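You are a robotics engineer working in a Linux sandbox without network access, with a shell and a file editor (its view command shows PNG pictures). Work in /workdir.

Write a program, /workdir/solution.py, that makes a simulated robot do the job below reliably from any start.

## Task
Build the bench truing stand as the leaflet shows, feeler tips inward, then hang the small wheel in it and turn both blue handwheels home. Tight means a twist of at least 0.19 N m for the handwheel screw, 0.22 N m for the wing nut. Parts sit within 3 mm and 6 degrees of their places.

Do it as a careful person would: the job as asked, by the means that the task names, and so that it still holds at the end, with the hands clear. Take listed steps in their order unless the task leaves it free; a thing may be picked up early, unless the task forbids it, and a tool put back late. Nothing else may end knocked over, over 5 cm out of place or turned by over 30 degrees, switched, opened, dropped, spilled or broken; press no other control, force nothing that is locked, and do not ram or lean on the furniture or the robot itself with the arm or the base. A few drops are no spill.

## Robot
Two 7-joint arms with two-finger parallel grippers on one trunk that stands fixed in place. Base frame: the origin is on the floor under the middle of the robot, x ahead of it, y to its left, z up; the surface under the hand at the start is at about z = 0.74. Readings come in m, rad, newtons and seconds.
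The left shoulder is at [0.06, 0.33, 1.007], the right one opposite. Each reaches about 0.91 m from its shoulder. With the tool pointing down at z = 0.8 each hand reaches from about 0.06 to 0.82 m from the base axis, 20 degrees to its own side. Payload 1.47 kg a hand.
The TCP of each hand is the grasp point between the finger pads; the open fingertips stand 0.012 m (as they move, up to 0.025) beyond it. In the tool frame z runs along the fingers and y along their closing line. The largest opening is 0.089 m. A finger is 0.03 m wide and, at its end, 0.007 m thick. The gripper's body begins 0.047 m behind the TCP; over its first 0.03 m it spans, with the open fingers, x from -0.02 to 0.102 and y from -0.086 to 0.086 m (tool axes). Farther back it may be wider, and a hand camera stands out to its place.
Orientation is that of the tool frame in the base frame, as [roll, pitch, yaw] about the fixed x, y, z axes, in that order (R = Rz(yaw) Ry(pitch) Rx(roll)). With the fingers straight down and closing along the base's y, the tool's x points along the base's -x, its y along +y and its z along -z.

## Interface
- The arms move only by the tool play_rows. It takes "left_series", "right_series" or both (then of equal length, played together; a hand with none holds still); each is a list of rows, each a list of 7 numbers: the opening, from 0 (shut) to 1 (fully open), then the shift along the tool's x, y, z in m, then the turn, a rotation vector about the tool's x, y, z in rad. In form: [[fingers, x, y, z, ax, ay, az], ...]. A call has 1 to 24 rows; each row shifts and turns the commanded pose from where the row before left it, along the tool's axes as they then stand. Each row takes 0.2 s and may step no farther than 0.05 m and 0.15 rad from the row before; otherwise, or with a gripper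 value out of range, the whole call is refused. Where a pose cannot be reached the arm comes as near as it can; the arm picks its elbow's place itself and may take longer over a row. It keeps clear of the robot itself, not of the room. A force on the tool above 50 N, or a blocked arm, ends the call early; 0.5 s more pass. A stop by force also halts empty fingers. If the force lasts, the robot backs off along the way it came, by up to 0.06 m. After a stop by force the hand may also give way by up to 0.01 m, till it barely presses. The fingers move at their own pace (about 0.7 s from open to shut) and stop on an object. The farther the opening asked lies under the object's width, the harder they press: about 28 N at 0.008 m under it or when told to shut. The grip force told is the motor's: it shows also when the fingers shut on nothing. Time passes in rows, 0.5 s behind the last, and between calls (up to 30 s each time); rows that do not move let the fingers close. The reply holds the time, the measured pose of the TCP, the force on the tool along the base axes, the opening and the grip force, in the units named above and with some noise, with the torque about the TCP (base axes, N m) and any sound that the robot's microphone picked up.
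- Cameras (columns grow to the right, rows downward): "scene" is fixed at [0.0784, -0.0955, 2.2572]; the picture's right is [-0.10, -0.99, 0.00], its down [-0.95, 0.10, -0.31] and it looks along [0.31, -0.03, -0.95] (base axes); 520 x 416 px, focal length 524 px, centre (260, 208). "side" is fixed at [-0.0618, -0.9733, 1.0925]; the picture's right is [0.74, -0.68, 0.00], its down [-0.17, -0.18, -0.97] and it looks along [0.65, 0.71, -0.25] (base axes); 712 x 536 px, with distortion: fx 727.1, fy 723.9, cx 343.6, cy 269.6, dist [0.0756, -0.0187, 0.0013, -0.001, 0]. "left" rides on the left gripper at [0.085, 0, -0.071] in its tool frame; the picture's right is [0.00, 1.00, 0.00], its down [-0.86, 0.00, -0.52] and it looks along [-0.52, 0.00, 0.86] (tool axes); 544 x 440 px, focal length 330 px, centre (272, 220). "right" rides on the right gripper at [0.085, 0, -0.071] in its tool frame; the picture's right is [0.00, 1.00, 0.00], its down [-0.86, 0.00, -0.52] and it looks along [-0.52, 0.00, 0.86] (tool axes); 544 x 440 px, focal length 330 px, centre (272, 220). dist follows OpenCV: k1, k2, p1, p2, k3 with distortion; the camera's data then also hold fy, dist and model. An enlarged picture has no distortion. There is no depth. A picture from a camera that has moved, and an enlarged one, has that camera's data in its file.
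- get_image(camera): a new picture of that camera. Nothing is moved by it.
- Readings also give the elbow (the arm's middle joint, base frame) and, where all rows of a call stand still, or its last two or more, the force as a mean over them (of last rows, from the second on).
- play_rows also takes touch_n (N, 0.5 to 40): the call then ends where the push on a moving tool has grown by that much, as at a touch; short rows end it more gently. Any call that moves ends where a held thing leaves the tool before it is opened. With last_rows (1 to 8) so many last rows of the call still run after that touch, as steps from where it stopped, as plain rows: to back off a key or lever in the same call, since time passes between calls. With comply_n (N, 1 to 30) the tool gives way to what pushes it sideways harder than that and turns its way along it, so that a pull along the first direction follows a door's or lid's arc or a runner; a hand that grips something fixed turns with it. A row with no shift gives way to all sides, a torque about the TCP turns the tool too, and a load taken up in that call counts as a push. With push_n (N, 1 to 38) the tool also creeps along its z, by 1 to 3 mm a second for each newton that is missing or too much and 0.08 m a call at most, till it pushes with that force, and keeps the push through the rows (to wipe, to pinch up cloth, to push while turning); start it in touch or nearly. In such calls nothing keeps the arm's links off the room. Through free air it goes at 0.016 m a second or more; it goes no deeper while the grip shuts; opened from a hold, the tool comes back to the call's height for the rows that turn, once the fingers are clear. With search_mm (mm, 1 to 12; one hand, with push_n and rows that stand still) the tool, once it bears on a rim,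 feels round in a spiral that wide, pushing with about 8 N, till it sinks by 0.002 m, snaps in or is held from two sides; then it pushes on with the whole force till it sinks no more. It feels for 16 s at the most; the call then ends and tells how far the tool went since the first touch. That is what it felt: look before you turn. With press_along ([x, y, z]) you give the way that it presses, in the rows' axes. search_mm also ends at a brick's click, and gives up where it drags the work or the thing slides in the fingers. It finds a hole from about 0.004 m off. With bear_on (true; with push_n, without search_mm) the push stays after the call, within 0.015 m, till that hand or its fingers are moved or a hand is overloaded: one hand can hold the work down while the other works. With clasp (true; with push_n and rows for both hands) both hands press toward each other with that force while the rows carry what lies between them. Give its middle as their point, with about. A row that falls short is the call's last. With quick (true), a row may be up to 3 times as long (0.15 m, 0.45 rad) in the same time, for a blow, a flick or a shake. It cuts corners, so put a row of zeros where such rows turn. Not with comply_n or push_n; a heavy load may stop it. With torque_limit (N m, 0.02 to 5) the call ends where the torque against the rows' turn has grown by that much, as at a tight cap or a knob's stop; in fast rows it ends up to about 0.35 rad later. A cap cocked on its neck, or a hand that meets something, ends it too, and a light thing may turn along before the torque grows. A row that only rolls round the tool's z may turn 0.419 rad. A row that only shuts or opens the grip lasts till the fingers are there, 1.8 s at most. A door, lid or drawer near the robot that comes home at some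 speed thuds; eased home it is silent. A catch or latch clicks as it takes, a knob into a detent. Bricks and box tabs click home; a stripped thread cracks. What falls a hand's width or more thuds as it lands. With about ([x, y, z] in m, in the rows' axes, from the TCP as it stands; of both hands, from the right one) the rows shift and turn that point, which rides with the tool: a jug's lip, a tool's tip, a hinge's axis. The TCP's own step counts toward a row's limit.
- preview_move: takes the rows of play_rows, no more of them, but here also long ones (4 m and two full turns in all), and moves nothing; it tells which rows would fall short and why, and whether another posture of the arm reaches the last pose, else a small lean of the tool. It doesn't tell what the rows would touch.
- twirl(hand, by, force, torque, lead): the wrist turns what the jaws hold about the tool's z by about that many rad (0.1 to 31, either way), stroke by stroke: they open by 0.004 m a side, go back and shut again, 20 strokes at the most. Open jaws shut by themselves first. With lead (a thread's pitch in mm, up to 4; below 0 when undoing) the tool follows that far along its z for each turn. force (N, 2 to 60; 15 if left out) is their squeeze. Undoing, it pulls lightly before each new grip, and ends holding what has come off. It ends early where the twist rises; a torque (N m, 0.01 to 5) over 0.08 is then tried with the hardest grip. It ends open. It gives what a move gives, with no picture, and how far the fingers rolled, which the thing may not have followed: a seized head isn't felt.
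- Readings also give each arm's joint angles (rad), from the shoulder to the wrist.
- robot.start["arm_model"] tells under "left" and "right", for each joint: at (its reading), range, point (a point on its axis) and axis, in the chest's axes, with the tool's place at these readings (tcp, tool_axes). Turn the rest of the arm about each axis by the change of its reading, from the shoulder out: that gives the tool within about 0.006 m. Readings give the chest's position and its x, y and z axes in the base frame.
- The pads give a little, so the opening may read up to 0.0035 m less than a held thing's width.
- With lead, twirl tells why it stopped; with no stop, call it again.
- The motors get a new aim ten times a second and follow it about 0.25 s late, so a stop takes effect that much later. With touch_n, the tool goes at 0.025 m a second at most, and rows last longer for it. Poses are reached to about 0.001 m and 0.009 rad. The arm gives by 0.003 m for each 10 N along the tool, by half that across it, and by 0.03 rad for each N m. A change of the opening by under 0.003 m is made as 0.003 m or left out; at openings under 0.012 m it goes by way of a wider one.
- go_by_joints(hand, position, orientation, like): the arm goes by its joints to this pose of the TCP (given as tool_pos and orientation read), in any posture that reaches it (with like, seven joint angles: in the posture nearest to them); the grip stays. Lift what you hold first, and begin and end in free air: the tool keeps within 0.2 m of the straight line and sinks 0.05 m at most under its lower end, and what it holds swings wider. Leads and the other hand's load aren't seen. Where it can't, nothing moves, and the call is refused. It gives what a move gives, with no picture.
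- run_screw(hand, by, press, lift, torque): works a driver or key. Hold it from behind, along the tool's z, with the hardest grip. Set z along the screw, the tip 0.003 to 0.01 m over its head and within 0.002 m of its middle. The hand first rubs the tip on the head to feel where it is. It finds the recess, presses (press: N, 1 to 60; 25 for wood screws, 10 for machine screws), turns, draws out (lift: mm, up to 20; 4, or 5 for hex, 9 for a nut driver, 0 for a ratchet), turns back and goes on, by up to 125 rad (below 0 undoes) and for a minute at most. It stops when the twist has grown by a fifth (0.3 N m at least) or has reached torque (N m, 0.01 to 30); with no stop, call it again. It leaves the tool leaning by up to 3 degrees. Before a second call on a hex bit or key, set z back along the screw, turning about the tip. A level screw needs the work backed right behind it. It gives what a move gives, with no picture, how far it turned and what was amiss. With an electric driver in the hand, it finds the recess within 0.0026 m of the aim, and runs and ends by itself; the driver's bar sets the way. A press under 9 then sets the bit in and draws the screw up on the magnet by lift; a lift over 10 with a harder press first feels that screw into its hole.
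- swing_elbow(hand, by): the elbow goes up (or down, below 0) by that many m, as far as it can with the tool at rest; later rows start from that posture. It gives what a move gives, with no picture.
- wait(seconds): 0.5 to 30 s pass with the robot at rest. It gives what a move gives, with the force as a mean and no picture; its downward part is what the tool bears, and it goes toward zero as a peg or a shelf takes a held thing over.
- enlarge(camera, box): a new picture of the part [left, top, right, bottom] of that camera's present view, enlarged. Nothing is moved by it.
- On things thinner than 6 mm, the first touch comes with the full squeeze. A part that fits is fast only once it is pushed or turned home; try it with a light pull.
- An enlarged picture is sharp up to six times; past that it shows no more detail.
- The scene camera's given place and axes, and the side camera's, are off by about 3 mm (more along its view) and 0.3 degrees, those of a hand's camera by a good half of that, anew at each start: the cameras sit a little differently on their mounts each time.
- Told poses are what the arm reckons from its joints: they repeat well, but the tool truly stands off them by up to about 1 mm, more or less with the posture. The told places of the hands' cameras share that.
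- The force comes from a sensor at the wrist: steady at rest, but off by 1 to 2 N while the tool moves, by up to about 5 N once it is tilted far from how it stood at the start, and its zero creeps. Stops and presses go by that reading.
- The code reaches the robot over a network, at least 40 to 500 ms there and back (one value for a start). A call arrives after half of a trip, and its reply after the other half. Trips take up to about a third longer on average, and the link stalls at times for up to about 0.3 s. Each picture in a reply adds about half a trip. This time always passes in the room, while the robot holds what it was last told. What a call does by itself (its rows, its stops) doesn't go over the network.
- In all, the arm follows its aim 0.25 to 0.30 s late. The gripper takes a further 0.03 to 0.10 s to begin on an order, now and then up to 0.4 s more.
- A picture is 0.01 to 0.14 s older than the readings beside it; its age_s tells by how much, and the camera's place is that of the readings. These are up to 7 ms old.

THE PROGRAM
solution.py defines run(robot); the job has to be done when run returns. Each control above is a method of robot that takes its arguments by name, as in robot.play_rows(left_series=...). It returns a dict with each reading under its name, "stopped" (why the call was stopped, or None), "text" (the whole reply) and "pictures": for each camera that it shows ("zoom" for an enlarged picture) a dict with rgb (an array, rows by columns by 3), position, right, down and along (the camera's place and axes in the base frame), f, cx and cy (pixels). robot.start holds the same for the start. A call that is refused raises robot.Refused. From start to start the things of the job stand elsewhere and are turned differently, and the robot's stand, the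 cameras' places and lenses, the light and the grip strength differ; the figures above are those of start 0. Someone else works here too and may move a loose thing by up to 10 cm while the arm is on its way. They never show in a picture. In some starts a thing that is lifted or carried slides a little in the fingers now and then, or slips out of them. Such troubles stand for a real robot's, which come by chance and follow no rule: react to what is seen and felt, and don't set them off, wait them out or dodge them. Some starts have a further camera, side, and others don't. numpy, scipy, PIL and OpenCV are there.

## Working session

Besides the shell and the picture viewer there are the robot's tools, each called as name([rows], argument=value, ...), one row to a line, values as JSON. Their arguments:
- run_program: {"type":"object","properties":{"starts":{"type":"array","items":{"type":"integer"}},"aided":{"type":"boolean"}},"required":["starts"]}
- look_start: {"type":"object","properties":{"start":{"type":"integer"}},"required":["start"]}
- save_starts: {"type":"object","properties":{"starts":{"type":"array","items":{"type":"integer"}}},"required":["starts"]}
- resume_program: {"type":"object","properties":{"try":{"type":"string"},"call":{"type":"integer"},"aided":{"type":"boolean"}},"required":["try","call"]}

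Start 0 reads:
t: 0.0
left_tool_pos: [0.4626, -0.0167, 1.0891]
left_orientation: [3.141, 0.0, 3.141]
left_wrist_force: [0.0, 0.0, 0.0]
left_moment: [0.0, 0.0, 0.0]
left_finger_gap: 0.0888
left_grip_force: 0.1
left_joint angles: [0.557, 0.195, 0.178, 1.452, -0.035, 1.496, -2.407]
left_elbow: [0.147, 0.265, 1.2839]
right_tool_pos: [0.4065, -0.4963, 1.0313]
right_orientation: [-3.14, 0.003, 3.14]
right_wrist_force: [0.0, 0.0, 0.0]
right_moment: [0.0, 0.0, 0.0]
right_finger_gap: 0.0888
right_grip_force: 0.1
right_joint angles: [-1.196, -0.414, 0.63, 2.176, 0.248, 1.309, 2.471]
right_elbow: [0.06, -0.2451, 1.292]
chest position: [0.0, -0.0, 1.0071]
chest axes: [[1.0, 0.0, 0.0], [0.0, 1.0, 0.0], [0.0, 0.0, 1.0]]
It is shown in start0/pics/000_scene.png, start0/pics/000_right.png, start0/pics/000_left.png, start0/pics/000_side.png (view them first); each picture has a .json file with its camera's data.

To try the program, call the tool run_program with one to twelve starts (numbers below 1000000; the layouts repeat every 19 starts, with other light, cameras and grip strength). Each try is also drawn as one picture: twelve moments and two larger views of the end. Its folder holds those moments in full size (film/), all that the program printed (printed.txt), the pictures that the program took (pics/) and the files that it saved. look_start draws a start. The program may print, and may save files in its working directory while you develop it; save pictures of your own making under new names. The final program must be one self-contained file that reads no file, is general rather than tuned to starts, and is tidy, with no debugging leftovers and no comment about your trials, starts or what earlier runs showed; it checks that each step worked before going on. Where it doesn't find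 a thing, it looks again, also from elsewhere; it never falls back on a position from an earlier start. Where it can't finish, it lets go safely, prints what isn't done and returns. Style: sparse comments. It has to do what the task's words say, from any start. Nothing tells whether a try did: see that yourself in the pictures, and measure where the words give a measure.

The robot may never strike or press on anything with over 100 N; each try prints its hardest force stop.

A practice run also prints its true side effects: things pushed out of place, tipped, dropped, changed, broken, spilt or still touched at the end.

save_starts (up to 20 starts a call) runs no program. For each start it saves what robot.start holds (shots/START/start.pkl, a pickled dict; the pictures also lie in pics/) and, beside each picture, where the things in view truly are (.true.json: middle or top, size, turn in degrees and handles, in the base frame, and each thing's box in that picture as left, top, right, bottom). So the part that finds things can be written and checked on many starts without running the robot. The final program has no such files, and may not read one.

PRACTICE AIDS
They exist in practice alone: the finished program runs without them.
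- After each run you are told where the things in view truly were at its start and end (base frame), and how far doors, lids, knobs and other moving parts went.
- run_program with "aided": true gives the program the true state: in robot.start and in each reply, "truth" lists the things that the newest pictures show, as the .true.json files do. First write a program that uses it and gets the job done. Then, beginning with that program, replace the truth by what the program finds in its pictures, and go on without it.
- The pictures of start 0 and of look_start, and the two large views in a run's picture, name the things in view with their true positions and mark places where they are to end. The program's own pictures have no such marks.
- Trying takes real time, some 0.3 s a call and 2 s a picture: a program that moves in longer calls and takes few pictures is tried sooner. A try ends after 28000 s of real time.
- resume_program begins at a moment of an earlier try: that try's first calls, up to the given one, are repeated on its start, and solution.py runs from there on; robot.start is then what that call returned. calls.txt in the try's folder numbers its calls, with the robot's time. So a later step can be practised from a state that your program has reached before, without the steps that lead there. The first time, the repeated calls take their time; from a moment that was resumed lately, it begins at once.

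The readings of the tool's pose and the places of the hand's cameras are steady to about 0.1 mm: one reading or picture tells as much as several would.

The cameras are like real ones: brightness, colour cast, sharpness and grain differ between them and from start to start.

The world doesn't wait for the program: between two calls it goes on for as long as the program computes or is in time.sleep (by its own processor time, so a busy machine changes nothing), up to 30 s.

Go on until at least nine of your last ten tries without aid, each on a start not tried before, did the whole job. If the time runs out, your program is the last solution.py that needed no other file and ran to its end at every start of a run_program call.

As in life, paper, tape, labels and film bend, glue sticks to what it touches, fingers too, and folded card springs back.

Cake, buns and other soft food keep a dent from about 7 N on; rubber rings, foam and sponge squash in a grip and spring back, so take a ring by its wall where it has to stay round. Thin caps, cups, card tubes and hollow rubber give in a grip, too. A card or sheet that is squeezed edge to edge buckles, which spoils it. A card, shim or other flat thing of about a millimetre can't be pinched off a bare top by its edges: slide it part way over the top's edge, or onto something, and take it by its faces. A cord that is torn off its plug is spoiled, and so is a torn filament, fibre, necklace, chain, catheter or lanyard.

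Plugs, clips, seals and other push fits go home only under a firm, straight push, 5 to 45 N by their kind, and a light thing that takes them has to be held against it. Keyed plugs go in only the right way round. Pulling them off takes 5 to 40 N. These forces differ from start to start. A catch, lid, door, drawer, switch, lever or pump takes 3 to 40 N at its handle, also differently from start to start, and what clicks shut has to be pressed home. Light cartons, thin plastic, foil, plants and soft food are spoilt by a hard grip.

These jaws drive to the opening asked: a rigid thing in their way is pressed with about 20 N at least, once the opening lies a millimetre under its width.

```bash
cd /workdir; ls -laR . | head -50; cat start0/pics/*.json; nproc; free -g; python3 --version
```

```text
.:
total 16
drwxr-xr-x  4 agent agent 4096 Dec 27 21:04 .
drwxr-xr-x 22 root  root  4096 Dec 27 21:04 ..
drwxr-xr-x  2 agent agent 4096 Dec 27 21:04 pics
drwxr-xr-x  3 agent agent 4096 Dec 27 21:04 start0

./pics:
total 8
drwxr-xr-x 2 agent agent 4096 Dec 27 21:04 .
drwxr-xr-x 4 agent agent 4096 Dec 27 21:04 ..

./start0:
total 12
drwxr-xr-x 3 agent agent 4096 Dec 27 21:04 .
drwxr-xr-x 4 agent agent 4096 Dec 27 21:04 ..
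drwxr-xr-x 2 agent agent 4096 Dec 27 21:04 pics

./start0/pics:
total 1604
drwxr-xr-x 2 agent agent   4096 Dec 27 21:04 .
drwxr-xr-x 3 agent agent   4096 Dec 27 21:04 ..
-rw-r--r-- 1 agent agent    195 Jan  1  1970 000_left.json
-rw-r--r-- 1 agent agent 348963 Jan  1  1970 000_left.png
-rw-r--r-- 1 agent agent    198 Jan  1  1970 000_right.json
-rw-r--r-- 1 agent agent 379935 Jan  1  1970 000_right.png
-rw-r--r-- 1 agent agent    200 Jan  1  1970 000_scene.json
-rw-r--r-- 1 agent agent 330894 Jan  1  1970 000_scene.png
-rw-r--r-- 1 agent agent    278 Jan  1  1970 000_side.json
-rw-r--r-- 1 agent agent 548912 Jan  1  1970 000_side.png
{"position": [0.3769, -0.0163, 1.1591], "right": [-0.0007, 1.0, -0.0001], "down": [0.8553, 0.0007, 0.518], "along": [0.518, 0.0003, -0.8553], "f": 329.8, "cx": 272.0, "cy": 220.0, "age_s": 0.099}{"position": [0.3218, -0.4962, 1.1011], "right": [0.0016, 1.0, -0.0017], "down": [0.8534, -0.0005, 0.5213], "along": [0.5213, -0.0023, -0.8534], "f": 329.8, "cx": 272.0, "cy": 220.0, "age_s": 0.083}{"position": [0.0784, -0.0955, 2.2572], "right": [-0.1029, -0.9947, 0.0], "down": [-0.9459, 0.0978, -0.3094], "along": [0.3078, -0.0318, -0.9509], "f": 523.9, "cx": 260.0, "cy": 208.0, "age_s": 0.107}{"position": [-0.0618, -0.9733, 1.0925], "right": [0.7374, -0.6755, 0.0], "down": [-0.1683, -0.1838, -0.9685], "along": [0.6542, 0.7141, -0.2492], "f": 727.1, "cx": 343.6, "cy": 269.6, "fy": 723.9, "dist": [0.0756, -0.0187, 0.0013, -0.001, 0], "model": "radial", "age_s": 0.082}2
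               total        used        free      shared  buff/cache   available
Mem:               3           0           3           0           0           3
Swap:              0           0           0
Python 3.13.15
```

View /workdir/start0/pics/000_scene.png

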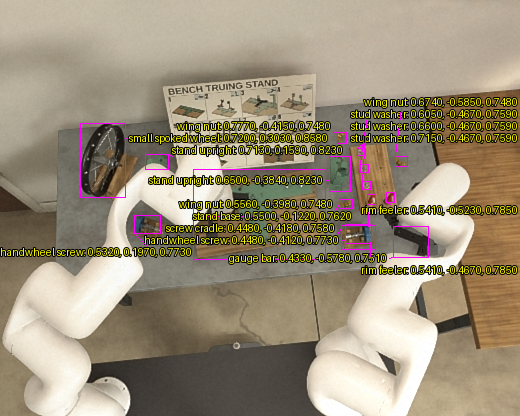

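View /workdir/start0/pics/000_right.png

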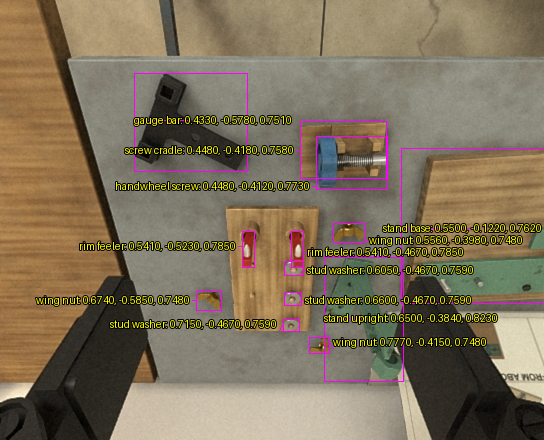

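View /workdir/start0/pics/000_left.png

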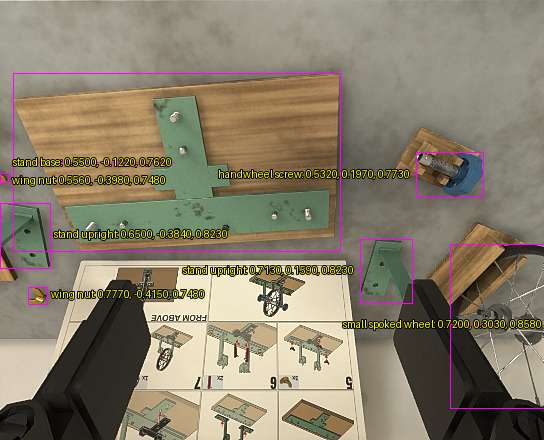

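View /workdir/start0/pics/000_side.png

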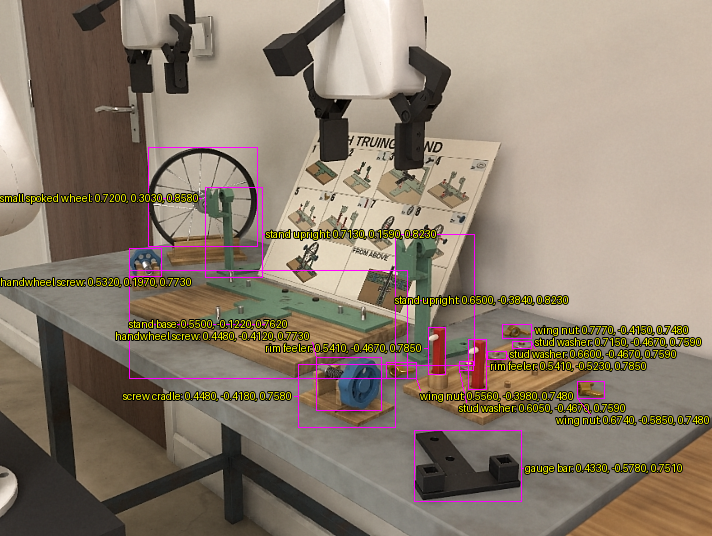

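save_starts(starts=[0,1,2,3,4,5,6,7,8,9,10,11,12,13,14,15,16,17,18])

```text
shots/0: start.pkl, pics/000_scene.true.json, pics/000_right.true.json, pics/000_left.true.json, pics/000_side.true.json
shots/1: start.pkl, pics/000_scene.true.json, pics/000_right.true.json, pics/000_left.true.json, pics/000_side.true.json
shots/2: start.pkl, pics/000_scene.true.json, pics/000_right.true.json, pics/000_left.true.json, pics/000_side.true.json
shots/3: start.pkl, pics/000_scene.true.json, pics/000_right.true.json, pics/000_left.true.json, pics/000_side.true.json
shots/4: start.pkl, pics/000_scene.true.json, pics/000_right.true.json, pics/000_left.true.json, pics/000_side.true.json
shots/5: start.pkl, pics/000_scene.true.json, pics/000_right.true.json, pics/000_left.true.json, pics/000_side.true.json
shots/6: start.pkl, pics/000_scene.true.json, pics/000_right.true.json, pics/000_left.true.json, pics/000_side.true.json
shots/7: start.pkl, pics/000_scene.true.json, pics/000_right.true.json, pics/000_left.true.json, pics/000_side.true.json
shots/8: start.pkl, pics/000_scene.true.json, pics/000_right.true.json, pics/000_left.true.json, pics/000_side.true.json
shots/9: start.pkl, pics/000_scene.true.json, pics/000_right.true.json, pics/000_left.true.json, pics/000_side.true.json
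shots/10: start.pkl, pics/000_scene.true.json, pics/000_right.true.json, pics/000_left.true.json, pics/000_side.true.json
shots/11: start.pkl, pics/000_scene.true.json, pics/000_right.true.json, pics/000_left.true.json, pics/000_side.true.json
shots/12: start.pkl, pics/000_scene.true.json, pics/000_right.true.json, pics/000_left.true.json, pics/000_side.true.json
shots/13: start.pkl, pics/000_scene.true.json, pics/000_right.true.json, pics/000_left.true.json, pics/000_side.true.json
shots/14: start.pkl, pics/000_scene.true.json, pics/000_right.true.json, pics/000_left.true.json, pics/000_side.true.json
shots/15: start.pkl, pics/000_scene.true.json, pics/000_right.true.json, pics/000_left.true.json, pics/000_side.true.json
shots/16: start.pkl, pics/000_scene.true.json, pics/000_right.true.json, pics/000_left.true.json, pics/000_side.true.json
shots/17: start.pkl, pics/000_scene.true.json, pics/000_right.true.json, pics/000_left.true.json, pics/000_side.true.json
shots/18: start.pkl, pics/000_scene.true.json, pics/000_right.true.json, pics/000_left.true.json, pics/000_side.true.json
```

```bash
cd /workdir; ls -R shots | head -40; cat shots/0/pics/*scene.true.json; python3 -c "
import pickle
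d=pickle.load(open('shots/0/start.pkl','rb'))
for k,v in d.items():
    if k!='pictures': print(k,repr(v))
print({k:list(v) for k,v in d['pictures'].items()})
"; pip list 2>/dev/null
```

```text
shots:
0
1
10
11
12
13
14
15
16
17
18
2
3
4
5
6
7
8
9

shots/0:
pics
start.pkl

shots/0/pics:
000_left.json
000_left.png
000_left.true.json
000_right.json
000_right.png
000_right.true.json
000_scene.json
000_scene.png
000_scene.true.json
000_side.json
000_side.png
000_side.true.json

shots/1:
{"time_s": 0.0, "things": [{"name": "stand base", "centre": [0.55, -0.122, 0.762], "size": [0.38, 0.22, 0.045], "yaw": -86.0, "tilt": 0, "foot_top_z": [0.74, 0.785], "box": [193, 169, 325, 259]}, {"name": "stand upright", "centre": [0.65, -0.384, 0.823], "size": [0.166, 0.04, 0.125], "yaw": -11.0, "tilt": 90, "foot_top_z": [0.74, 0.906], "box": [329, 156, 350, 191]}, {"name": "stand upright", "centre": [0.713, 0.159, 0.823], "size": [0.166, 0.04, 0.125], "yaw": -5.0, "tilt": 90, "foot_top_z": [0.74, 0.906], "box": [145, 154, 168, 169]}, {"name": "stud washer", "centre": [0.715, -0.467, 0.759], "size": [0.024, 0.024, 0.002], "yaw": -90.0, "tilt": 0, "foot_top_z": [0.758, 0.76], "box": [357, 148, 365, 155]}, {"name": "stud washer", "centre": [0.66, -0.467, 0.759], "size": [0.024, 0.024, 0.002], "yaw": -90.0, "tilt": 0, "foot_top_z": [0.758, 0.76], "box": [360, 164, 368, 172]}, {"name": "stud washer", "centre": [0.605, -0.467, 0.759], "size": [0.024, 0.024, 0.002], "yaw": -90.0, "tilt": 0, "foot_top_z": [0.758, 0.76], "box": [362, 181, 370, 189]}, {"name": "gauge bar", "centre": [0.433, -0.578, 0.751], "size": [0.092, 0.108, 0.022], "yaw": 152.0, "tilt": 0, "foot_top_z": [0.74, 0.762], "box": [393, 226, 428, 257]}, {"name": "rim feeler", "centre": [0.541, -0.523, 0.785], "size": [0.024, 0.01,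 0.07], "yaw": 0.0, "tilt": 0, "foot_top_z": [0.75, 0.82], "box": [386, 192, 394, 202]}, {"name": "rim feeler", "centre": [0.541, -0.467, 0.785], "size": [0.024, 0.01, 0.07], "yaw": 0.0, "tilt": 0, "foot_top_z": [0.75, 0.82], "box": [367, 194, 375, 204]}, {"name": "small spoked wheel", "centre": [0.72, 0.303, 0.858], "size": [0.215, 0.215, 0.116], "yaw": 157.0, "tilt": 90, "foot_top_z": [0.75, 0.965], "box": [80, 123, 125, 197]}, {"name": "wing nut", "centre": [0.556, -0.398, 0.748], "size": [0.04, 0.016, 0.022], "yaw": 99.0, "tilt": 90, "foot_top_z": [0.74, 0.756], "box": [339, 199, 352, 208]}, {"name": "wing nut", "centre": [0.777, -0.415, 0.748], "size": [0.04, 0.016, 0.022], "yaw": -34.0, "tilt": 90, "foot_top_z": [0.74, 0.756], "box": [337, 132, 346, 143]}, {"name": "wing nut", "centre": [0.674, -0.585, 0.748], "size": [0.04, 0.016, 0.022], "yaw": 49.0, "tilt": 90, "foot_top_z": [0.74, 0.756], "box": [395, 156, 407, 166]}, {"name": "handwheel screw", "centre": [0.448, -0.412, 0.773], "size": [0.055, 0.054, 0.069], "yaw": -169.0, "tilt": 90, "foot_top_z": [0.744, 0.801], "box": [345, 224, 371, 243]}, {"name": "handwheel screw", "centre": [0.532, 0.197, 0.773], "size": [0.055, 0.054, 0.069], "yaw": -15.0, "tilt": 90, "foot_top_z": [0.744, 0.801], "box": [134, 215, 160, 233]}, {"name": "screw cradle", "centre": [0.448, -0.418, 0.758], "size": [0.092, 0.06, 0.036], "yaw": -87.0, "tilt": 0, "foot_top_z": [0.74, 0.776], "box": [341, 225, 375, 249]}]}stopped None
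text 't: 0.0\nleft_tool_pos: [0.4626, -0.0167, 1.0891]\nleft_orientation: [3.141, 0.0, 3.141]\nleft_wrist_force: [0.0, 0.0, 0.0]\nleft_moment: [0.0, 0.0, 0.0]\nleft_finger_gap: 0.0888\nleft_grip_force: 0.1\nleft_joint angles: [0.557, 0.195, 0.178, 1.452, -0.035, 1.496, -2.407]\nleft_elbow: [0.147, 0.265, 1.2839]\nright_tool_pos: [0.4065, -0.4963, 1.0313]\nright_orientation: [-3.14, 0.003, 3.14]\nright_wrist_force: [0.0, 0.0, 0.0]\nright_moment: [0.0, 0.0, 0.0]\nright_finger_gap: 0.0888\nright_grip_force: 0.1\nright_joint angles: [-1.196, -0.414, 0.63, 2.176, 0.248, 1.309, 2.471]\nright_elbow: [0.06, -0.2451, 1.292]\nchest position: [0.0, -0.0, 1.0071]\nchest axes: [[1.0, 0.0, 0.0], [0.0, 1.0, 0.0], [0.0, 0.0, 1.0]]'
t 0.0
left_tool_pos [0.4626, -0.0167, 1.0891]
left_orientation [3.141, 0.0, 3.141]
left_wrist_force [0.0, 0.0, 0.0]
left_moment [0.0, 0.0, 0.0]
left_finger_gap 0.0888
left_grip_force 0.1
left_joint angles [0.557, 0.195, 0.178, 1.452, -0.035, 1.496, -2.407]
left_elbow [0.147, 0.265, 1.2839]
right_tool_pos [0.4065, -0.4963, 1.0313]
right_orientation [-3.14, 0.003, 3.14]
right_wrist_force [0.0, 0.0, 0.0]
right_moment [0.0, 0.0, 0.0]
right_finger_gap 0.0888
right_grip_force 0.1
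right_joint angles [-1.196, -0.414, 0.63, 2.176, 0.248, 1.309, 2.471]
right_elbow [0.06, -0.2451, 1.292]
chest position [0.0, -0.0, 1.0071]
chest axes [[1.0, 0.0, 0.0], [0.0, 1.0, 0.0], [0.0, 0.0, 1.0]]
arm_model {'left': {'at': [0.55676, 0.196, 0.17872, 1.45264, -0.03456, 1.49575, -2.40698], 'range': [[-3.05433, 3.05433], [-2.02458, 2.05949], [-3.05433, 3.05433], [-0.05236, 3.15905], [-3.05433, 3.05433], [-1.65806, 3.10669], [-3.05433, 3.05433]], 'point': [[0.06, 0.33, 0.0], [0.06, 0.33, 0.0], [0.1084, 0.2998, 0.2874], [0.1465, 0.2652, 0.2773], [0.4061, 0.0343, 0.329], [0.4061, 0.0343, 0.329], [0.4625, -0.0167, 0.232]], 'axis': [[0.0, 0.0, -1.0], [0.5284, 0.849, 0.0], [-0.1653, 0.1029, -0.9809], [0.668, 0.7434, -0.0346], [-0.74, 0.6684, 0.0748], [0.6703, 0.7421, -0.0002], [0.0, 0.0003, 1.0]], 'slides': [False, False, False, False, False, False, False], 'tcp': [0.4625, -0.0167, 0.0822], 'tool_axes': [[-1.0, 0.0001, 0.0], [0.0001, 1.0, -0.0003], [0.0, -0.0003, -1.0]]}, 'right': {'at': [-1.19538, -0.41382, 0.62954, 2.17677, 0.24836, 1.309, 2.47208], 'range': [[-3.05433, 3.05433], [-2.02458, 2.05949], [-3.05433, 3.05433], [-0.05236, 3.15905], [-3.05433, 3.05433], [-1.65806, 3.10669], [-3.05433, 3.05433]], 'point': [[0.06, -0.33, 0.0], [0.06, -0.33, 0.0], [0.0168, -0.2204, 0.2683], [0.0598, -0.2452, 0.2853], [0.3459, -0.4483, 0.2709], [0.3459, -0.4483, 0.2709], [0.4058, -0.4958, 0.1742]], 'axis': [[0.0, 0.0, 1.0], [0.9303, 0.3667, 0.0], [-0.1474, 0.374, 0.9156], [0.5544, 0.7979, -0.2367], [0.7572, -0.6016, -0.2544], [0.6223, 0.7828, 0.0011], [0.0042, -0.0019, -1.0]], 'slides': [False, False, False, False, False, False, False], 'tcp': [0.4065, -0.4961, 0.0244], 'tool_axes': [[-1.0, 0.0022, -0.0043], [0.0022, 1.0, -0.0019], [0.0042, -0.0019, -1.0]]}}
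{'scene': ['position', 'right', 'down', 'along', 'f', 'cx', 'cy', 'age_s', 'rgb'], 'right': ['position', 'right', 'down', 'along', 'f', 'cx', 'cy', 'age_s', 'rgb'], 'left': ['position', 'right', 'down', 'along', 'f', 'cx', 'cy', 'age_s', 'rgb'], 'side': ['position', 'right', 'down', 'along', 'f', 'cx', 'cy', 'fy', 'dist', 'model', 'age_s', 'rgb']}
```

```bash
cd /workdir; python3 -c "
import cv2, numpy, scipy, PIL; print(cv2.__version__, numpy.__version__, scipy.__version__, PIL.__version__)"; python3 -c "import matplotlib" ; python3 -c "import torch"; python3 -c "import sklearn"; which gcc g++ cc; cat > show_truth.py <<'E'
import json,glob,sys,pickle
for s in sys.argv[1:]:
    d=pickle.load(open(f'shots/{s}/start.pkl','rb'))
    print('=== start',s, d['left_tool_pos'],d['right_tool_pos'],d['chest position'], list(d['pictures']))
    seen={}
    for f in sorted(glob.glob(f'shots/{s}/pics/*.true.json')):
        for t in json.load(open(f))['things']:
            seen[(t['name'],tuple(t.get('centre',t.get('top',[]))))]=t
    for k in sorted(seen):
        t=dict(seen[k]); t.pop('box'); print(' ',' '.join(str(v) for v in t.values()))
E
python3 show_truth.py 0 1 2 3 4 5
```

```text
4.12.0 2.3.5 1.16.1 12.3.0
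=== start 0 [0.4626, -0.0167, 1.0891] [0.4065, -0.4963, 1.0313] [0.0, -0.0, 1.0071] ['scene', 'right', 'left', 'side']
  gauge bar [0.433, -0.578, 0.751] [0.092, 0.108, 0.022] 152.0 0 [0.74, 0.762]
  handwheel screw [0.448, -0.412, 0.773] [0.055, 0.054, 0.069] -169.0 90 [0.744, 0.801]
  handwheel screw [0.532, 0.197, 0.773] [0.055, 0.054, 0.069] -15.0 90 [0.744, 0.801]
  rim feeler [0.541, -0.523, 0.785] [0.024, 0.01, 0.07] 0.0 0 [0.75, 0.82]
  rim feeler [0.541, -0.467, 0.785] [0.024, 0.01, 0.07] 0.0 0 [0.75, 0.82]
  screw cradle [0.448, -0.418, 0.758] [0.092, 0.06, 0.036] -87.0 0 [0.74, 0.776]
  small spoked wheel [0.72, 0.303, 0.858] [0.215, 0.215, 0.116] 157.0 90 [0.75, 0.965]
  stand base [0.55, -0.122, 0.762] [0.38, 0.22, 0.045] -86.0 0 [0.74, 0.785]
  stand upright [0.65, -0.384, 0.823] [0.166, 0.04, 0.125] -11.0 90 [0.74, 0.906]
  stand upright [0.713, 0.159, 0.823] [0.166, 0.04, 0.125] -5.0 90 [0.74, 0.906]
  stud washer [0.605, -0.467, 0.759] [0.024, 0.024, 0.002] -90.0 0 [0.758, 0.76]
  stud washer [0.66, -0.467, 0.759] [0.024, 0.024, 0.002] -90.0 0 [0.758, 0.76]
  stud washer [0.715, -0.467, 0.759] [0.024, 0.024, 0.002] -90.0 0 [0.758, 0.76]
  wing nut [0.556, -0.398, 0.748] [0.04, 0.016, 0.022] 99.0 90 [0.74, 0.756]
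  wing nut [0.674, -0.585, 0.748] [0.04, 0.016, 0.022] 49.0 90 [0.74, 0.756]
  wing nut [0.777, -0.415, 0.748] [0.04, 0.016, 0.022] -34.0 90 [0.74, 0.756]
=== start 1 [0.3768, 0.1065, 1.0861] [0.3803, -0.2634, 1.1231] [0.0001, -0.0001, 1.007] ['scene', 'right', 'left', 'side']
  gauge bar [0.286, -0.393, 0.751] [0.092, 0.108, 0.022] 171.0 0 [0.74, 0.762]
  handwheel screw [0.294, 0.349, 0.773] [0.055, 0.054, 0.069] -18.0 90 [0.744, 0.801]
  handwheel screw [0.305, -0.211, 0.773] [0.055, 0.054, 0.069] -161.0 90 [0.744, 0.801]
  leaflet [0.597, 0.09, 0.873] [0.42, 0.193, 0.265] -90.0 0 [0.74, 1.005]
  rim feeler [0.396, -0.371, 0.785] [0.024, 0.01, 0.07] -3.0 0 [0.75, 0.82]
  rim feeler [0.399, -0.315, 0.785] [0.024, 0.01, 0.07] -3.0 0 [0.75, 0.82]
  small spoked wheel [0.516, 0.465, 0.858] [0.215, 0.215, 0.116] 175.0 90 [0.75, 0.965]
  stand base [0.369, 0.045, 0.762] [0.38, 0.22, 0.045] -91.0 0 [0.74, 0.785]
  stand upright [0.43, -0.244, 0.823] [0.166, 0.04, 0.125] 3.0 90 [0.74, 0.906]
  stand upright [0.482, 0.346, 0.823] [0.166, 0.04, 0.125] -3.0 90 [0.74, 0.906]
  stud washer [0.462, -0.319, 0.759] [0.024, 0.024, 0.002] -93.0 0 [0.758, 0.76]
  stud washer [0.517, -0.322, 0.759] [0.024, 0.024, 0.002] -93.0 0 [0.758, 0.76]
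  stud washer [0.572, -0.325, 0.759] [0.024, 0.024, 0.002] -93.0 0 [0.758, 0.76]
  wing nut [0.603, -0.419, 0.748] [0.04, 0.016, 0.022] 50.0 90 [0.74, 0.756]
  wing nut [0.64, -0.356, 0.748] [0.04, 0.016, 0.022] 138.0 90 [0.74, 0.756]
  wing nut [0.651, -0.202, 0.748] [0.04, 0.016, 0.022] 145.0 90 [0.74, 0.756]
=== start 2 [0.4324, 0.1641, 1.0518] [0.3289, -0.6266, 1.0868] [0.0002, 0.0001, 1.007] ['scene', 'right', 'left', 'side']
  gauge bar [0.469, -0.439, 0.751] [0.092, 0.108, 0.022] 32.0 0 [0.74, 0.762]
  handwheel screw [0.392, 0.353, 0.773] [0.055, 0.054, 0.069] 21.0 90 [0.744, 0.801]
  handwheel screw [0.403, -0.234, 0.773] [0.055, 0.054, 0.069] 178.0 90 [0.744, 0.801]
  rim feeler [0.491, -0.323, 0.785] [0.024, 0.01, 0.07] 0.0 0 [0.75, 0.82]
  rim feeler [0.491, -0.267, 0.785] [0.024, 0.01, 0.07] 0.0 0 [0.75, 0.82]
  screw cradle [0.392, 0.36, 0.758] [0.092, 0.06, 0.036] 104.0 0 [0.74, 0.776]
  small spoked wheel [0.628, 0.497, 0.858] [0.215, 0.215, 0.116] -176.0 90 [0.75, 0.965]
  stand base [0.497, 0.088, 0.762] [0.38, 0.22, 0.045] -91.0 0 [0.74, 0.785]
  stand upright [0.547, 0.35, 0.823] [0.166, 0.04, 0.125] 17.0 90 [0.74, 0.906]
  stand upright [0.591, -0.186, 0.823] [0.166, 0.04, 0.125] 10.0 90 [0.74, 0.906]
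  stud washer [0.555, -0.267, 0.759] [0.024, 0.024, 0.002] -90.0 0 [0.758, 0.76]Traceback (most recent call last):
  File "<string>", line 1, in <module>
    import matplotlib
ModuleNotFoundError: No module named 'matplotlib'
Traceback (most recent call last):
  File "<string>", line 1, in <module>
    import torch
ModuleNotFoundError: No module named 'torch'
Traceback (most recent call last):
  File "<string>", line 1, in <module>
    import sklearn
ModuleNotFoundError: No module named 'sklearn'
which: no gcc in (/usr/local/sbin:/usr/local/bin:/usr/sbin:/usr/bin:/sbin:/bin)
which: no g++ in (/usr/local/sbin:/usr/local/bin:/usr/sbin:/usr/bin:/sbin:/bin)
which: no cc in (/usr/local/sbin:/usr/local/bin:/usr/sbin:/usr/bin:/sbin:/bin)
Traceback (most recent call last):
  File "/workdir/show_truth.py", line 10, in <module>
    t=dict(seen[k]); t.pop('box'); print(' ',' '.join(str(v) for v in t.values()))
                     ~~~~~^^^^^^^
KeyError: 'box'
```

```bash
cd /workdir; python3 -c "
import cv2, numpy as np
ims=[cv2.imread(f'shots/{s}/pics/000_scene.png') for s in range(19)]
print([i.shape for i in ims])
ims=[cv2.resize(i,(520,416)) for i in ims]
for k in range(0,19,9):
    L=ims[k:k+9]; L+= [np.zeros_like(L[0])]*(9-len(L))
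    cv2.imwrite(f'/tmp/m{k}.png',np.vstack([np.hstack(L[i:i+3]) for i in (0,3,6)]))
"
```

```text
[(416, 520, 3), (416, 520, 3), (416, 520, 3), (416, 520, 3), (416, 520, 3), (416, 520, 3), (416, 520, 3), (416, 520, 3), (416, 520, 3), (416, 520, 3), (416, 520, 3), (416, 520, 3), (416, 520, 3), (416, 520, 3), (416, 520, 3), (416, 520, 3), (416, 520, 3), (416, 520, 3), (416, 520, 3)]
```

View /tmp/m0.png

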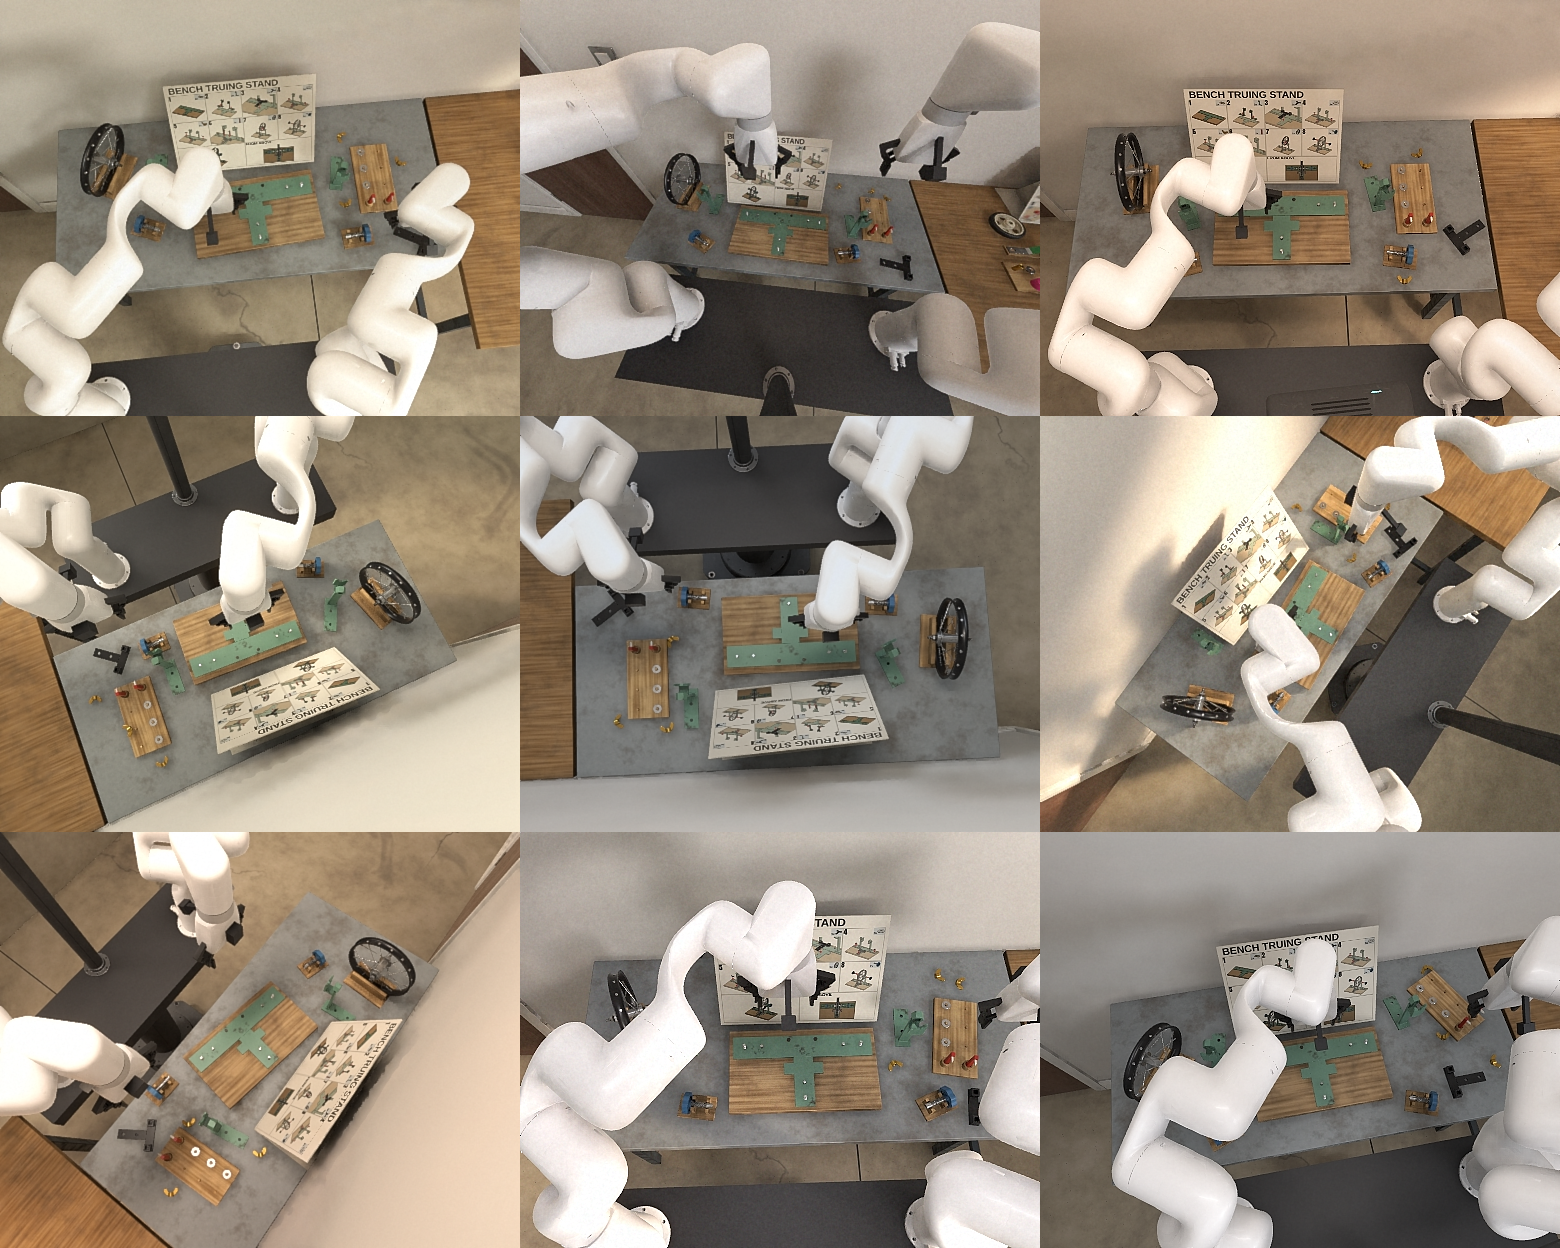

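View /tmp/m9.png

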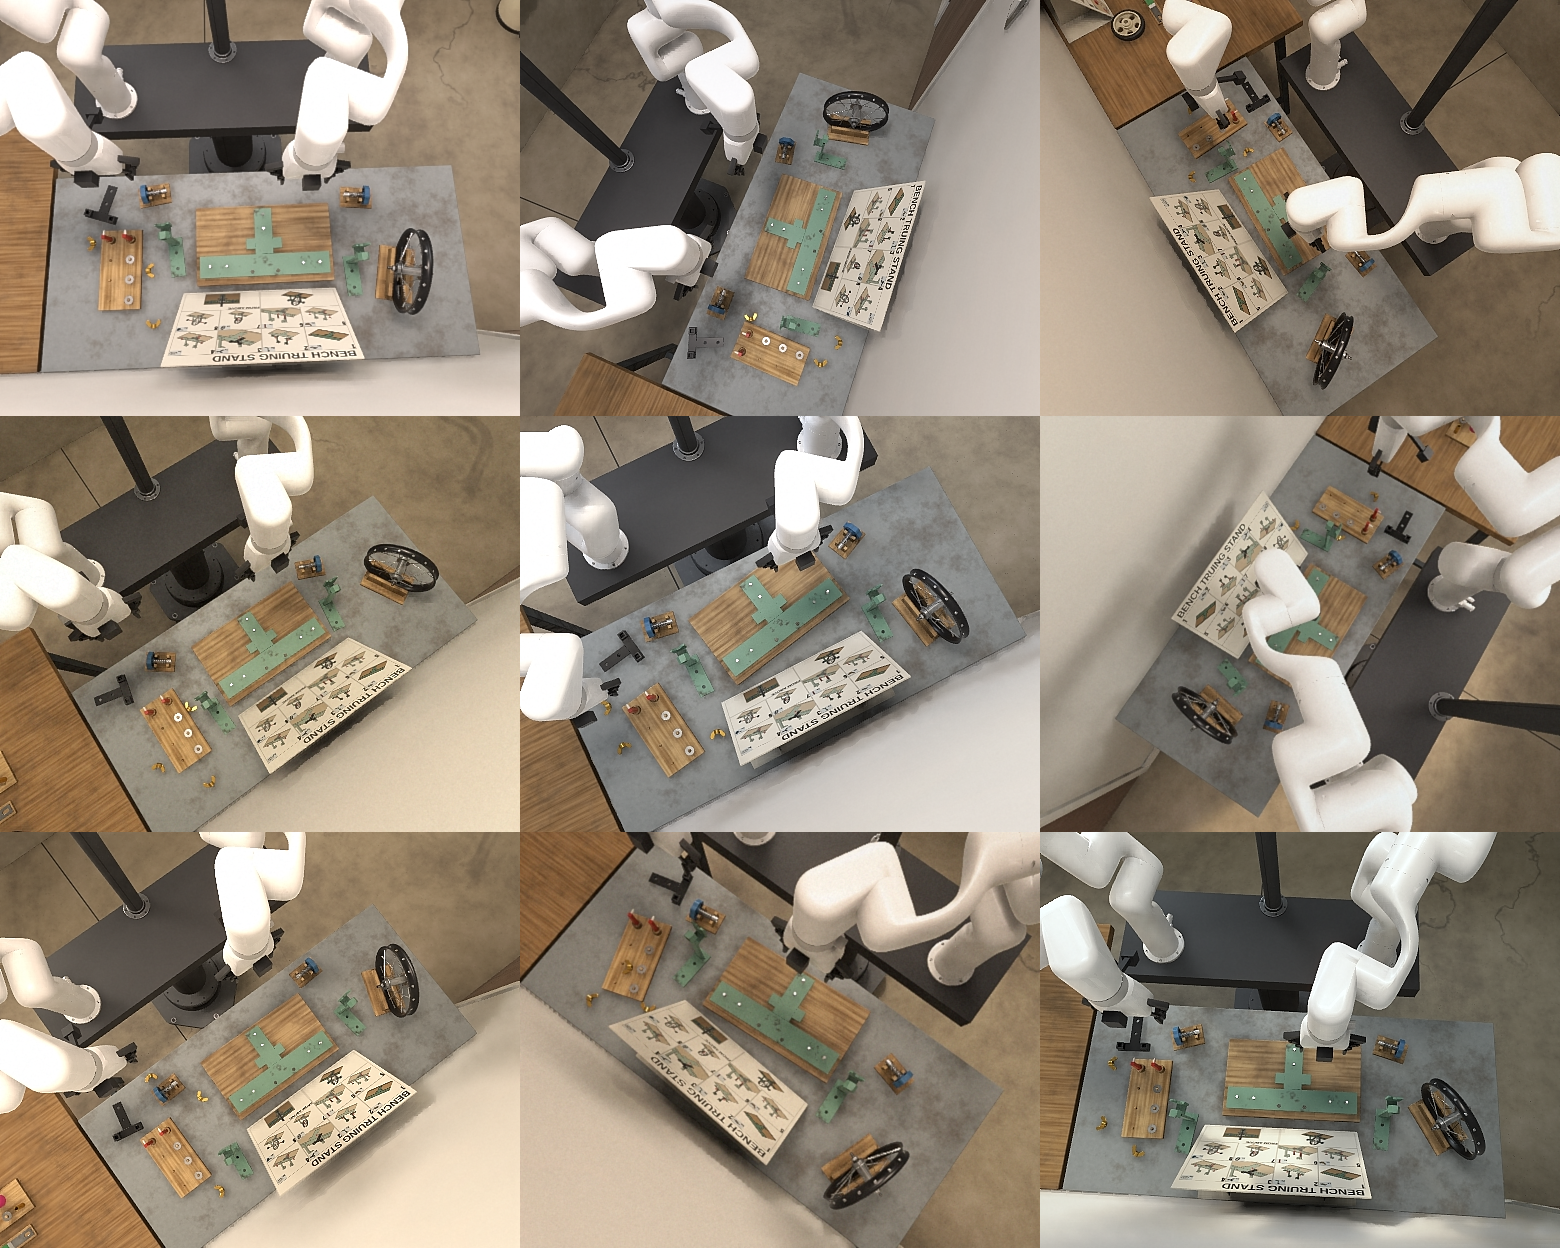

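```bash
cd /workdir; cat > show_truth.py <<'E'
import json,glob,sys,pickle
def truth(s):
    seen={}
    for f in sorted(glob.glob(f'/workdir/shots/{s}/pics/*.true.json')):
        for t in json.load(open(f))['things']:
            seen[(t['name'],tuple(t.get('centre',t.get('top',[]))))]=t
    return [seen[k] for k in sorted(seen)]
if __name__=='__main__':
  for s in sys.argv[1:]:
    d=pickle.load(open(f'shots/{s}/start.pkl','rb'))
    print('=== start',s, d['left_tool_pos'][:3],d['right_tool_pos'], 'side' in d['pictures'])
    o={}
    for t in truth(s):
        o.setdefault(t['name'],[]).append('(%d %d %d)'%(t['centre'][0]*1000,t['centre'][1]*1000,t['yaw']))
    print('; '.join(k.split()[-1]+''.join(v) for k,v in o.items() if k not in('stud washer',)))
E
python3 show_truth.py $(seq 0 18)
```

```text
=== start 0 [0.4626, -0.0167, 1.0891] [0.4065, -0.4963, 1.0313] True
bar(433 -578 152); screw(448 -412 -169)(532 197 -15); feeler(541 -523 0)(541 -467 0); cradle(448 -418 -87); wheel(720 303 157); base(550 -122 -86); upright(650 -384 -11)(713 159 -5); nut(556 -398 99)(674 -585 49)(777 -415 -34)
=== start 1 [0.3768, 0.1065, 1.0861] [0.3803, -0.2634, 1.1231] True
bar(286 -393 171); screw(294 349 -18)(305 -211 -161); leaflet(597 90 -90); feeler(396 -371 -3)(399 -315 -3); wheel(516 465 175); base(369 45 -91); upright(430 -244 3)(482 346 -3); nut(603 -419 50)(640 -356 138)(651 -202 145)
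=== start 2 [0.4324, 0.1641, 1.0518] [0.3289, -0.6266, 1.0868] True
bar(469 -439 32); screw(392 353 21)(403 -234 178); feeler(491 -323 0)(491 -267 0); cradle(392 360 104); wheel(628 497 -176); base(497 88 -91); upright(547 350 17)(591 -186 10); nut(336 -246 86)(690 -163 73)(725 -324 124)
=== start 3 [0.4624, 0.005, 1.0936] [0.3511, -0.3009, 1.1252] True
bar(330 -430 -39); screw(321 276 -17)(356 -282 -172); leaflet(680 23 -93); feeler(457 -423 -2)(459 -367 -2); wheel(522 430 -164); base(426 -20 -93); upright(466 -268 -2)(488 278 -28); nut(439 -516 77)(569 -450 11)(700 -390 -80)
=== start 4 [0.4231, 0.1869, 1.0662] [0.3358, -0.2018, 1.1169] True
bar(334 -401 36); screw(309 -152 -179)(350 369 3); leaflet(656 110 -87); feeler(441 -323 0)(441 -267 0); wheel(464 528 175); base(421 112 -90); upright(524 386 24)(611 -175 0); nut(427 -224 131)(646 -378 -168)(670 -242 -71)
=== start 5 [0.4485, 0.1129, 1.0266] [0.444, -0.2626, 1.0291] True
bar(337 -418 73); screw(331 -269 167)(361 269 5); feeler(441 -423 0)(441 -367 0); cradle(328 -275 -110); wheel(537 407 -157); base(419 1 -85); upright(546 -300 2)(658 243 1); nut(425 -270 79)(432 -493 69)(687 -314 -165)
=== start 6 [0.3582, 0.1583, 1.0883] [0.4129, -0.2073, 1.0908] True
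bar(383 -338 -56); screw(356 -183 -176)(487 428 -9); feeler(493 -273 3)(495 -329 3); cradle(355 -190 -93); wheel(682 489 177); base(486 90 80); upright(597 -175 9)(646 340 2); nut(486 -219 -134)(569 -396 -138)(707 -162 -127)
=== start 7 [0.4631, -0.0047, 1.1114] [0.4446, -0.4615, 1.0223] True
bar(325 -517 -9); screw(342 -379 -151)(352 210 -1); feeler(431 -474 -10)(441 -418 -10); wheel(563 372 -162); base(442 -53 -90); upright(540 243 3)(549 -324 -4); nut(449 -291 -69)(685 -504 -20)(711 -450 11); board(523 -462 -100)
=== start 8 [0.4592, 0.0574, 0.9977] [0.4026, -0.3509, 1.04] True
bar(316 -371 1); screw(276 -221 168)(288 320 28); leaflet(643 49 -91); feeler(465 -399 27)(490 -449 27); wheel(478 469 147); base(409 41 -90); upright(521 317 -6)(550 -232 11); nut(353 -468 6)(457 -345 80)(687 -362 -78)
=== start 9 [0.4204, 0.1943, 1.048] [0.4059, -0.2218, 1.0714] True
bar(388 -345 -108); screw(369 -199 -163)(395 375 3); feeler(491 -323 0)(491 -267 0); cradle(370 -206 -81); wheel(620 472 170); base(523 107 -89); upright(544 -141 7)(613 351 4); nut(505 -381 8)(587 -213 -178)(731 -201 -88)
=== start 10 [0.3866, 0.0624, 1.0758] [0.3977, -0.2372, 1.0815] True
bar(433 -442 112); screw(426 -310 -171)(427 243 18); feeler(541 -423 0)(541 -367 0); cradle(426 -316 -88); wheel(610 416 -168); base(567 -22 -87); upright(580 277 5)(687 -286 7); nut(534 -321 -152)(783 -365 -164)(815 -289 -74)
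=== start 11 [0.444, 0.1313, 1.0186] [0.4753, -0.2708, 1.0212] True
bar(318 -402 -1); screw(307 -238 -169)(327 291 14); feeler(412 -343 4)(416 -399 4); wheel(555 456 -148); base(449 17 -92); upright(500 270 21)(549 -217 -4); nut(443 -225 179)(528 -471 -157)(651 -252 -116); board(503 -365 -86)
=== start 12 [0.4506, 0.104, 1.0509] [0.3785, -0.2658, 1.0695] True
bar(434 -448 -13); screw(435 -271 151)(445 282 -16); feeler(541 -373 0)(541 -317 0); cradle(431 -276 -126); wheel(628 468 -152); base(559 17 -90); upright(603 256 -10)(664 -213 2); nut(600 -273 -149)(692 -440 43)(812 -340 -85)
=== start 13 [0.3849, 0.0718, 1.0762] [0.4634, -0.4536, 1.0269] True
bar(346 -424 10); screw(326 -286 178)(342 263 32); feeler(484 -385 8)(492 -440 8); wheel(615 358 -169); base(418 -9 -79); upright(483 -256 0)(569 237 1); nut(455 -508 -5)(570 -511 98)(649 -278 77); board(576 -400 -82)
=== start 14 [0.4615, 0.0316, 0.9976] [0.4361, -0.4209, 1.0605] True
bar(301 -462 3); screw(275 -307 167)(321 298 23); leaflet(617 8 -90); feeler(391 -423 0)(391 -367 0); wheel(490 395 173); base(381 15 -89); upright(499 273 -15)(515 -260 4); nut(436 -502 143)(463 -308 8)(609 -263 87)
=== start 15 [0.3707, 0.1242, 1.1136] [0.3824, -0.2595, 1.1115] True
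bar(438 -430 -101); screw(408 303 10)(448 -259 -170); feeler(541 -396 0)(541 -340 0); cradle(447 -266 -88); wheel(603 474 161); base(554 54 -91); upright(607 327 7)(749 -215 -7); nut(384 -285 74)(530 -194 -168)(792 -316 -4)
=== start 16 [0.3847, 0.072, 1.0845] [0.3746, -0.2724, 1.0846] True
bar(341 -411 14); screw(355 -264 -162)(391 373 -7); feeler(459 -347 18)(477 -400 18); cradle(356 -271 -80); wheel(641 439 162); base(425 56 -85); upright(479 -213 -3)(537 295 4); nut(589 -342 28)(642 -235 -68)(713 -367 -174)
=== start 17 [0.4305, 0.1696, 1.023] [0.4027, -0.2284, 1.0889] True
bar(350 -370 -88); screw(352 -210 -155)(352 369 -8); leaflet(694 75 -89); feeler(448 -279 1)(449 -335 1); wheel(556 506 -148); base(462 100 -89); upright(577 353 -4)(618 -183 -7); nut(444 -420 -174)(615 -420 -15)(685 -311 -121)
=== start 18 [0.3784, 0.1008, 1.0817] [0.3447, -0.1854, 1.1221] True
bar(334 -406 12); screw(362 379 39)(363 -234 -162); feeler(453 -317 -1)(454 -261 -1); cradle(364 -240 -79); wheel(470 524 177); base(420 73 -90); upright(490 338 -11)(522 -182 -14); nut(428 -387 -161)(597 -412 67)(654 -408 -21)
```

```bash
cd /workdir; cat > motion.py <<'E'
import numpy as np, pickle, os
from scipy.spatial.transform import Rotation as Rot
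def rpy(o): return Rot.from_euler('xyz',o).as_matrix()
def look_R(z, xhint):
    z=np.array(z,float); z/=np.linalg.norm(z); x=np.array(xhint,float); x-=z*(x@z); x/=np.linalg.norm(x)
    return np.column_stack([x,np.cross(z,x),z])
class M:
    def __init__(s,robot): s.r=robot; s.last=robot.start; s.n=0
    def pose(s,h): return np.array(s.last[h+'_tool_pos']), rpy(s.last[h+'_orientation'])
    def go(s,h,p,R,g=1.0,**kw):
        p0,R0=s.pose(h); p=np.array(p,float)
        rv=Rot.from_matrix(R0.T@R).as_rotvec()
        n=max(1,int(np.ceil(max(np.linalg.norm(p-p0)/0.04,np.linalg.norm(rv)/0.14))))
        rows=[];Rc=R0
        for i in range(n):
            rows.append([g,*(Rc.T@(p-p0)/n),*(rv/n)]); Rc=Rc@Rot.from_rotvec(rv/n).as_matrix()
        for i in range(0,n,24):
            s.last=s.r.play_rows(**{h+'_series':[[float(v) for v in r] for r in rows[i:i+24]]},**kw)
        return s.last
    def save(s,name,rep):
        pickle.dump(rep,open(name+'.pkl','wb'))
E
cat > solution.py <<'E'
import sys; sys.path.insert(0,'/workdir')
import numpy as np, pickle, os
from scipy.spatial.transform import Rotation as Rot
def rpy(o): return Rot.from_euler('xyz',o).as_matrix()
def look_R(z, xhint):
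    z=np.array(z,float); z/=np.linalg.norm(z); x=np.array(xhint,float); x-=z*(x@z); x/=np.linalg.norm(x)
    return np.column_stack([x,np.cross(z,x),z])
class M:
    def __init__(s,robot): s.r=robot; s.last=robot.start; s.n=0
    def pose(s,h): return np.array(s.last[h+'_tool_pos']), rpy(s.last[h+'_orientation'])
    def go(s,h,p,R,g=1.0,**kw):
        p0,R0=s.pose(h); p=np.array(p,float)
        rv=Rot.from_matrix(R0.T@R).as_rotvec()
        n=max(1,int(np.ceil(max(np.linalg.norm(p-p0)/0.04,np.linalg.norm(rv)/0.14))))
        rows=[];Rc=R0
        for i in range(n):
            rows.append([g,*(Rc.T@(p-p0)/n),*(rv/n)]); Rc=Rc@Rot.from_rotvec(rv/n).as_matrix()
        for i in range(0,n,24):
            s.last=s.r.play_rows(**{h+'_series':[[float(v) for v in r] for r in rows[i:i+24]]},**kw)
        return s.last
def run(robot):
    print(os.getcwd(), dir(robot))
    print(robot.start.get('truth'))
    m=M(robot)
    r=m.go('left',[0.50,-0.08,1.02],look_R([0.5,0,-0.86],[-1,0,0]))
    print(r['text']); print({k:type(v) for k,v in r.items()}, list(r['pictures']))
    r=robot.get_image(camera='left'); print(r['text']); print(list(r))
    for b in ([60,0,480,300],[100,20,280,160],[260,20,440,160],[100,130,280,270],[260,130,440,270]):
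        r=robot.enlarge(camera='left',box=b); print(r['text'], {k:(v if k!='rgb' else v.shape) for k,v in r['pictures']['zoom'].items()})
E
```

```text
(no output)
```

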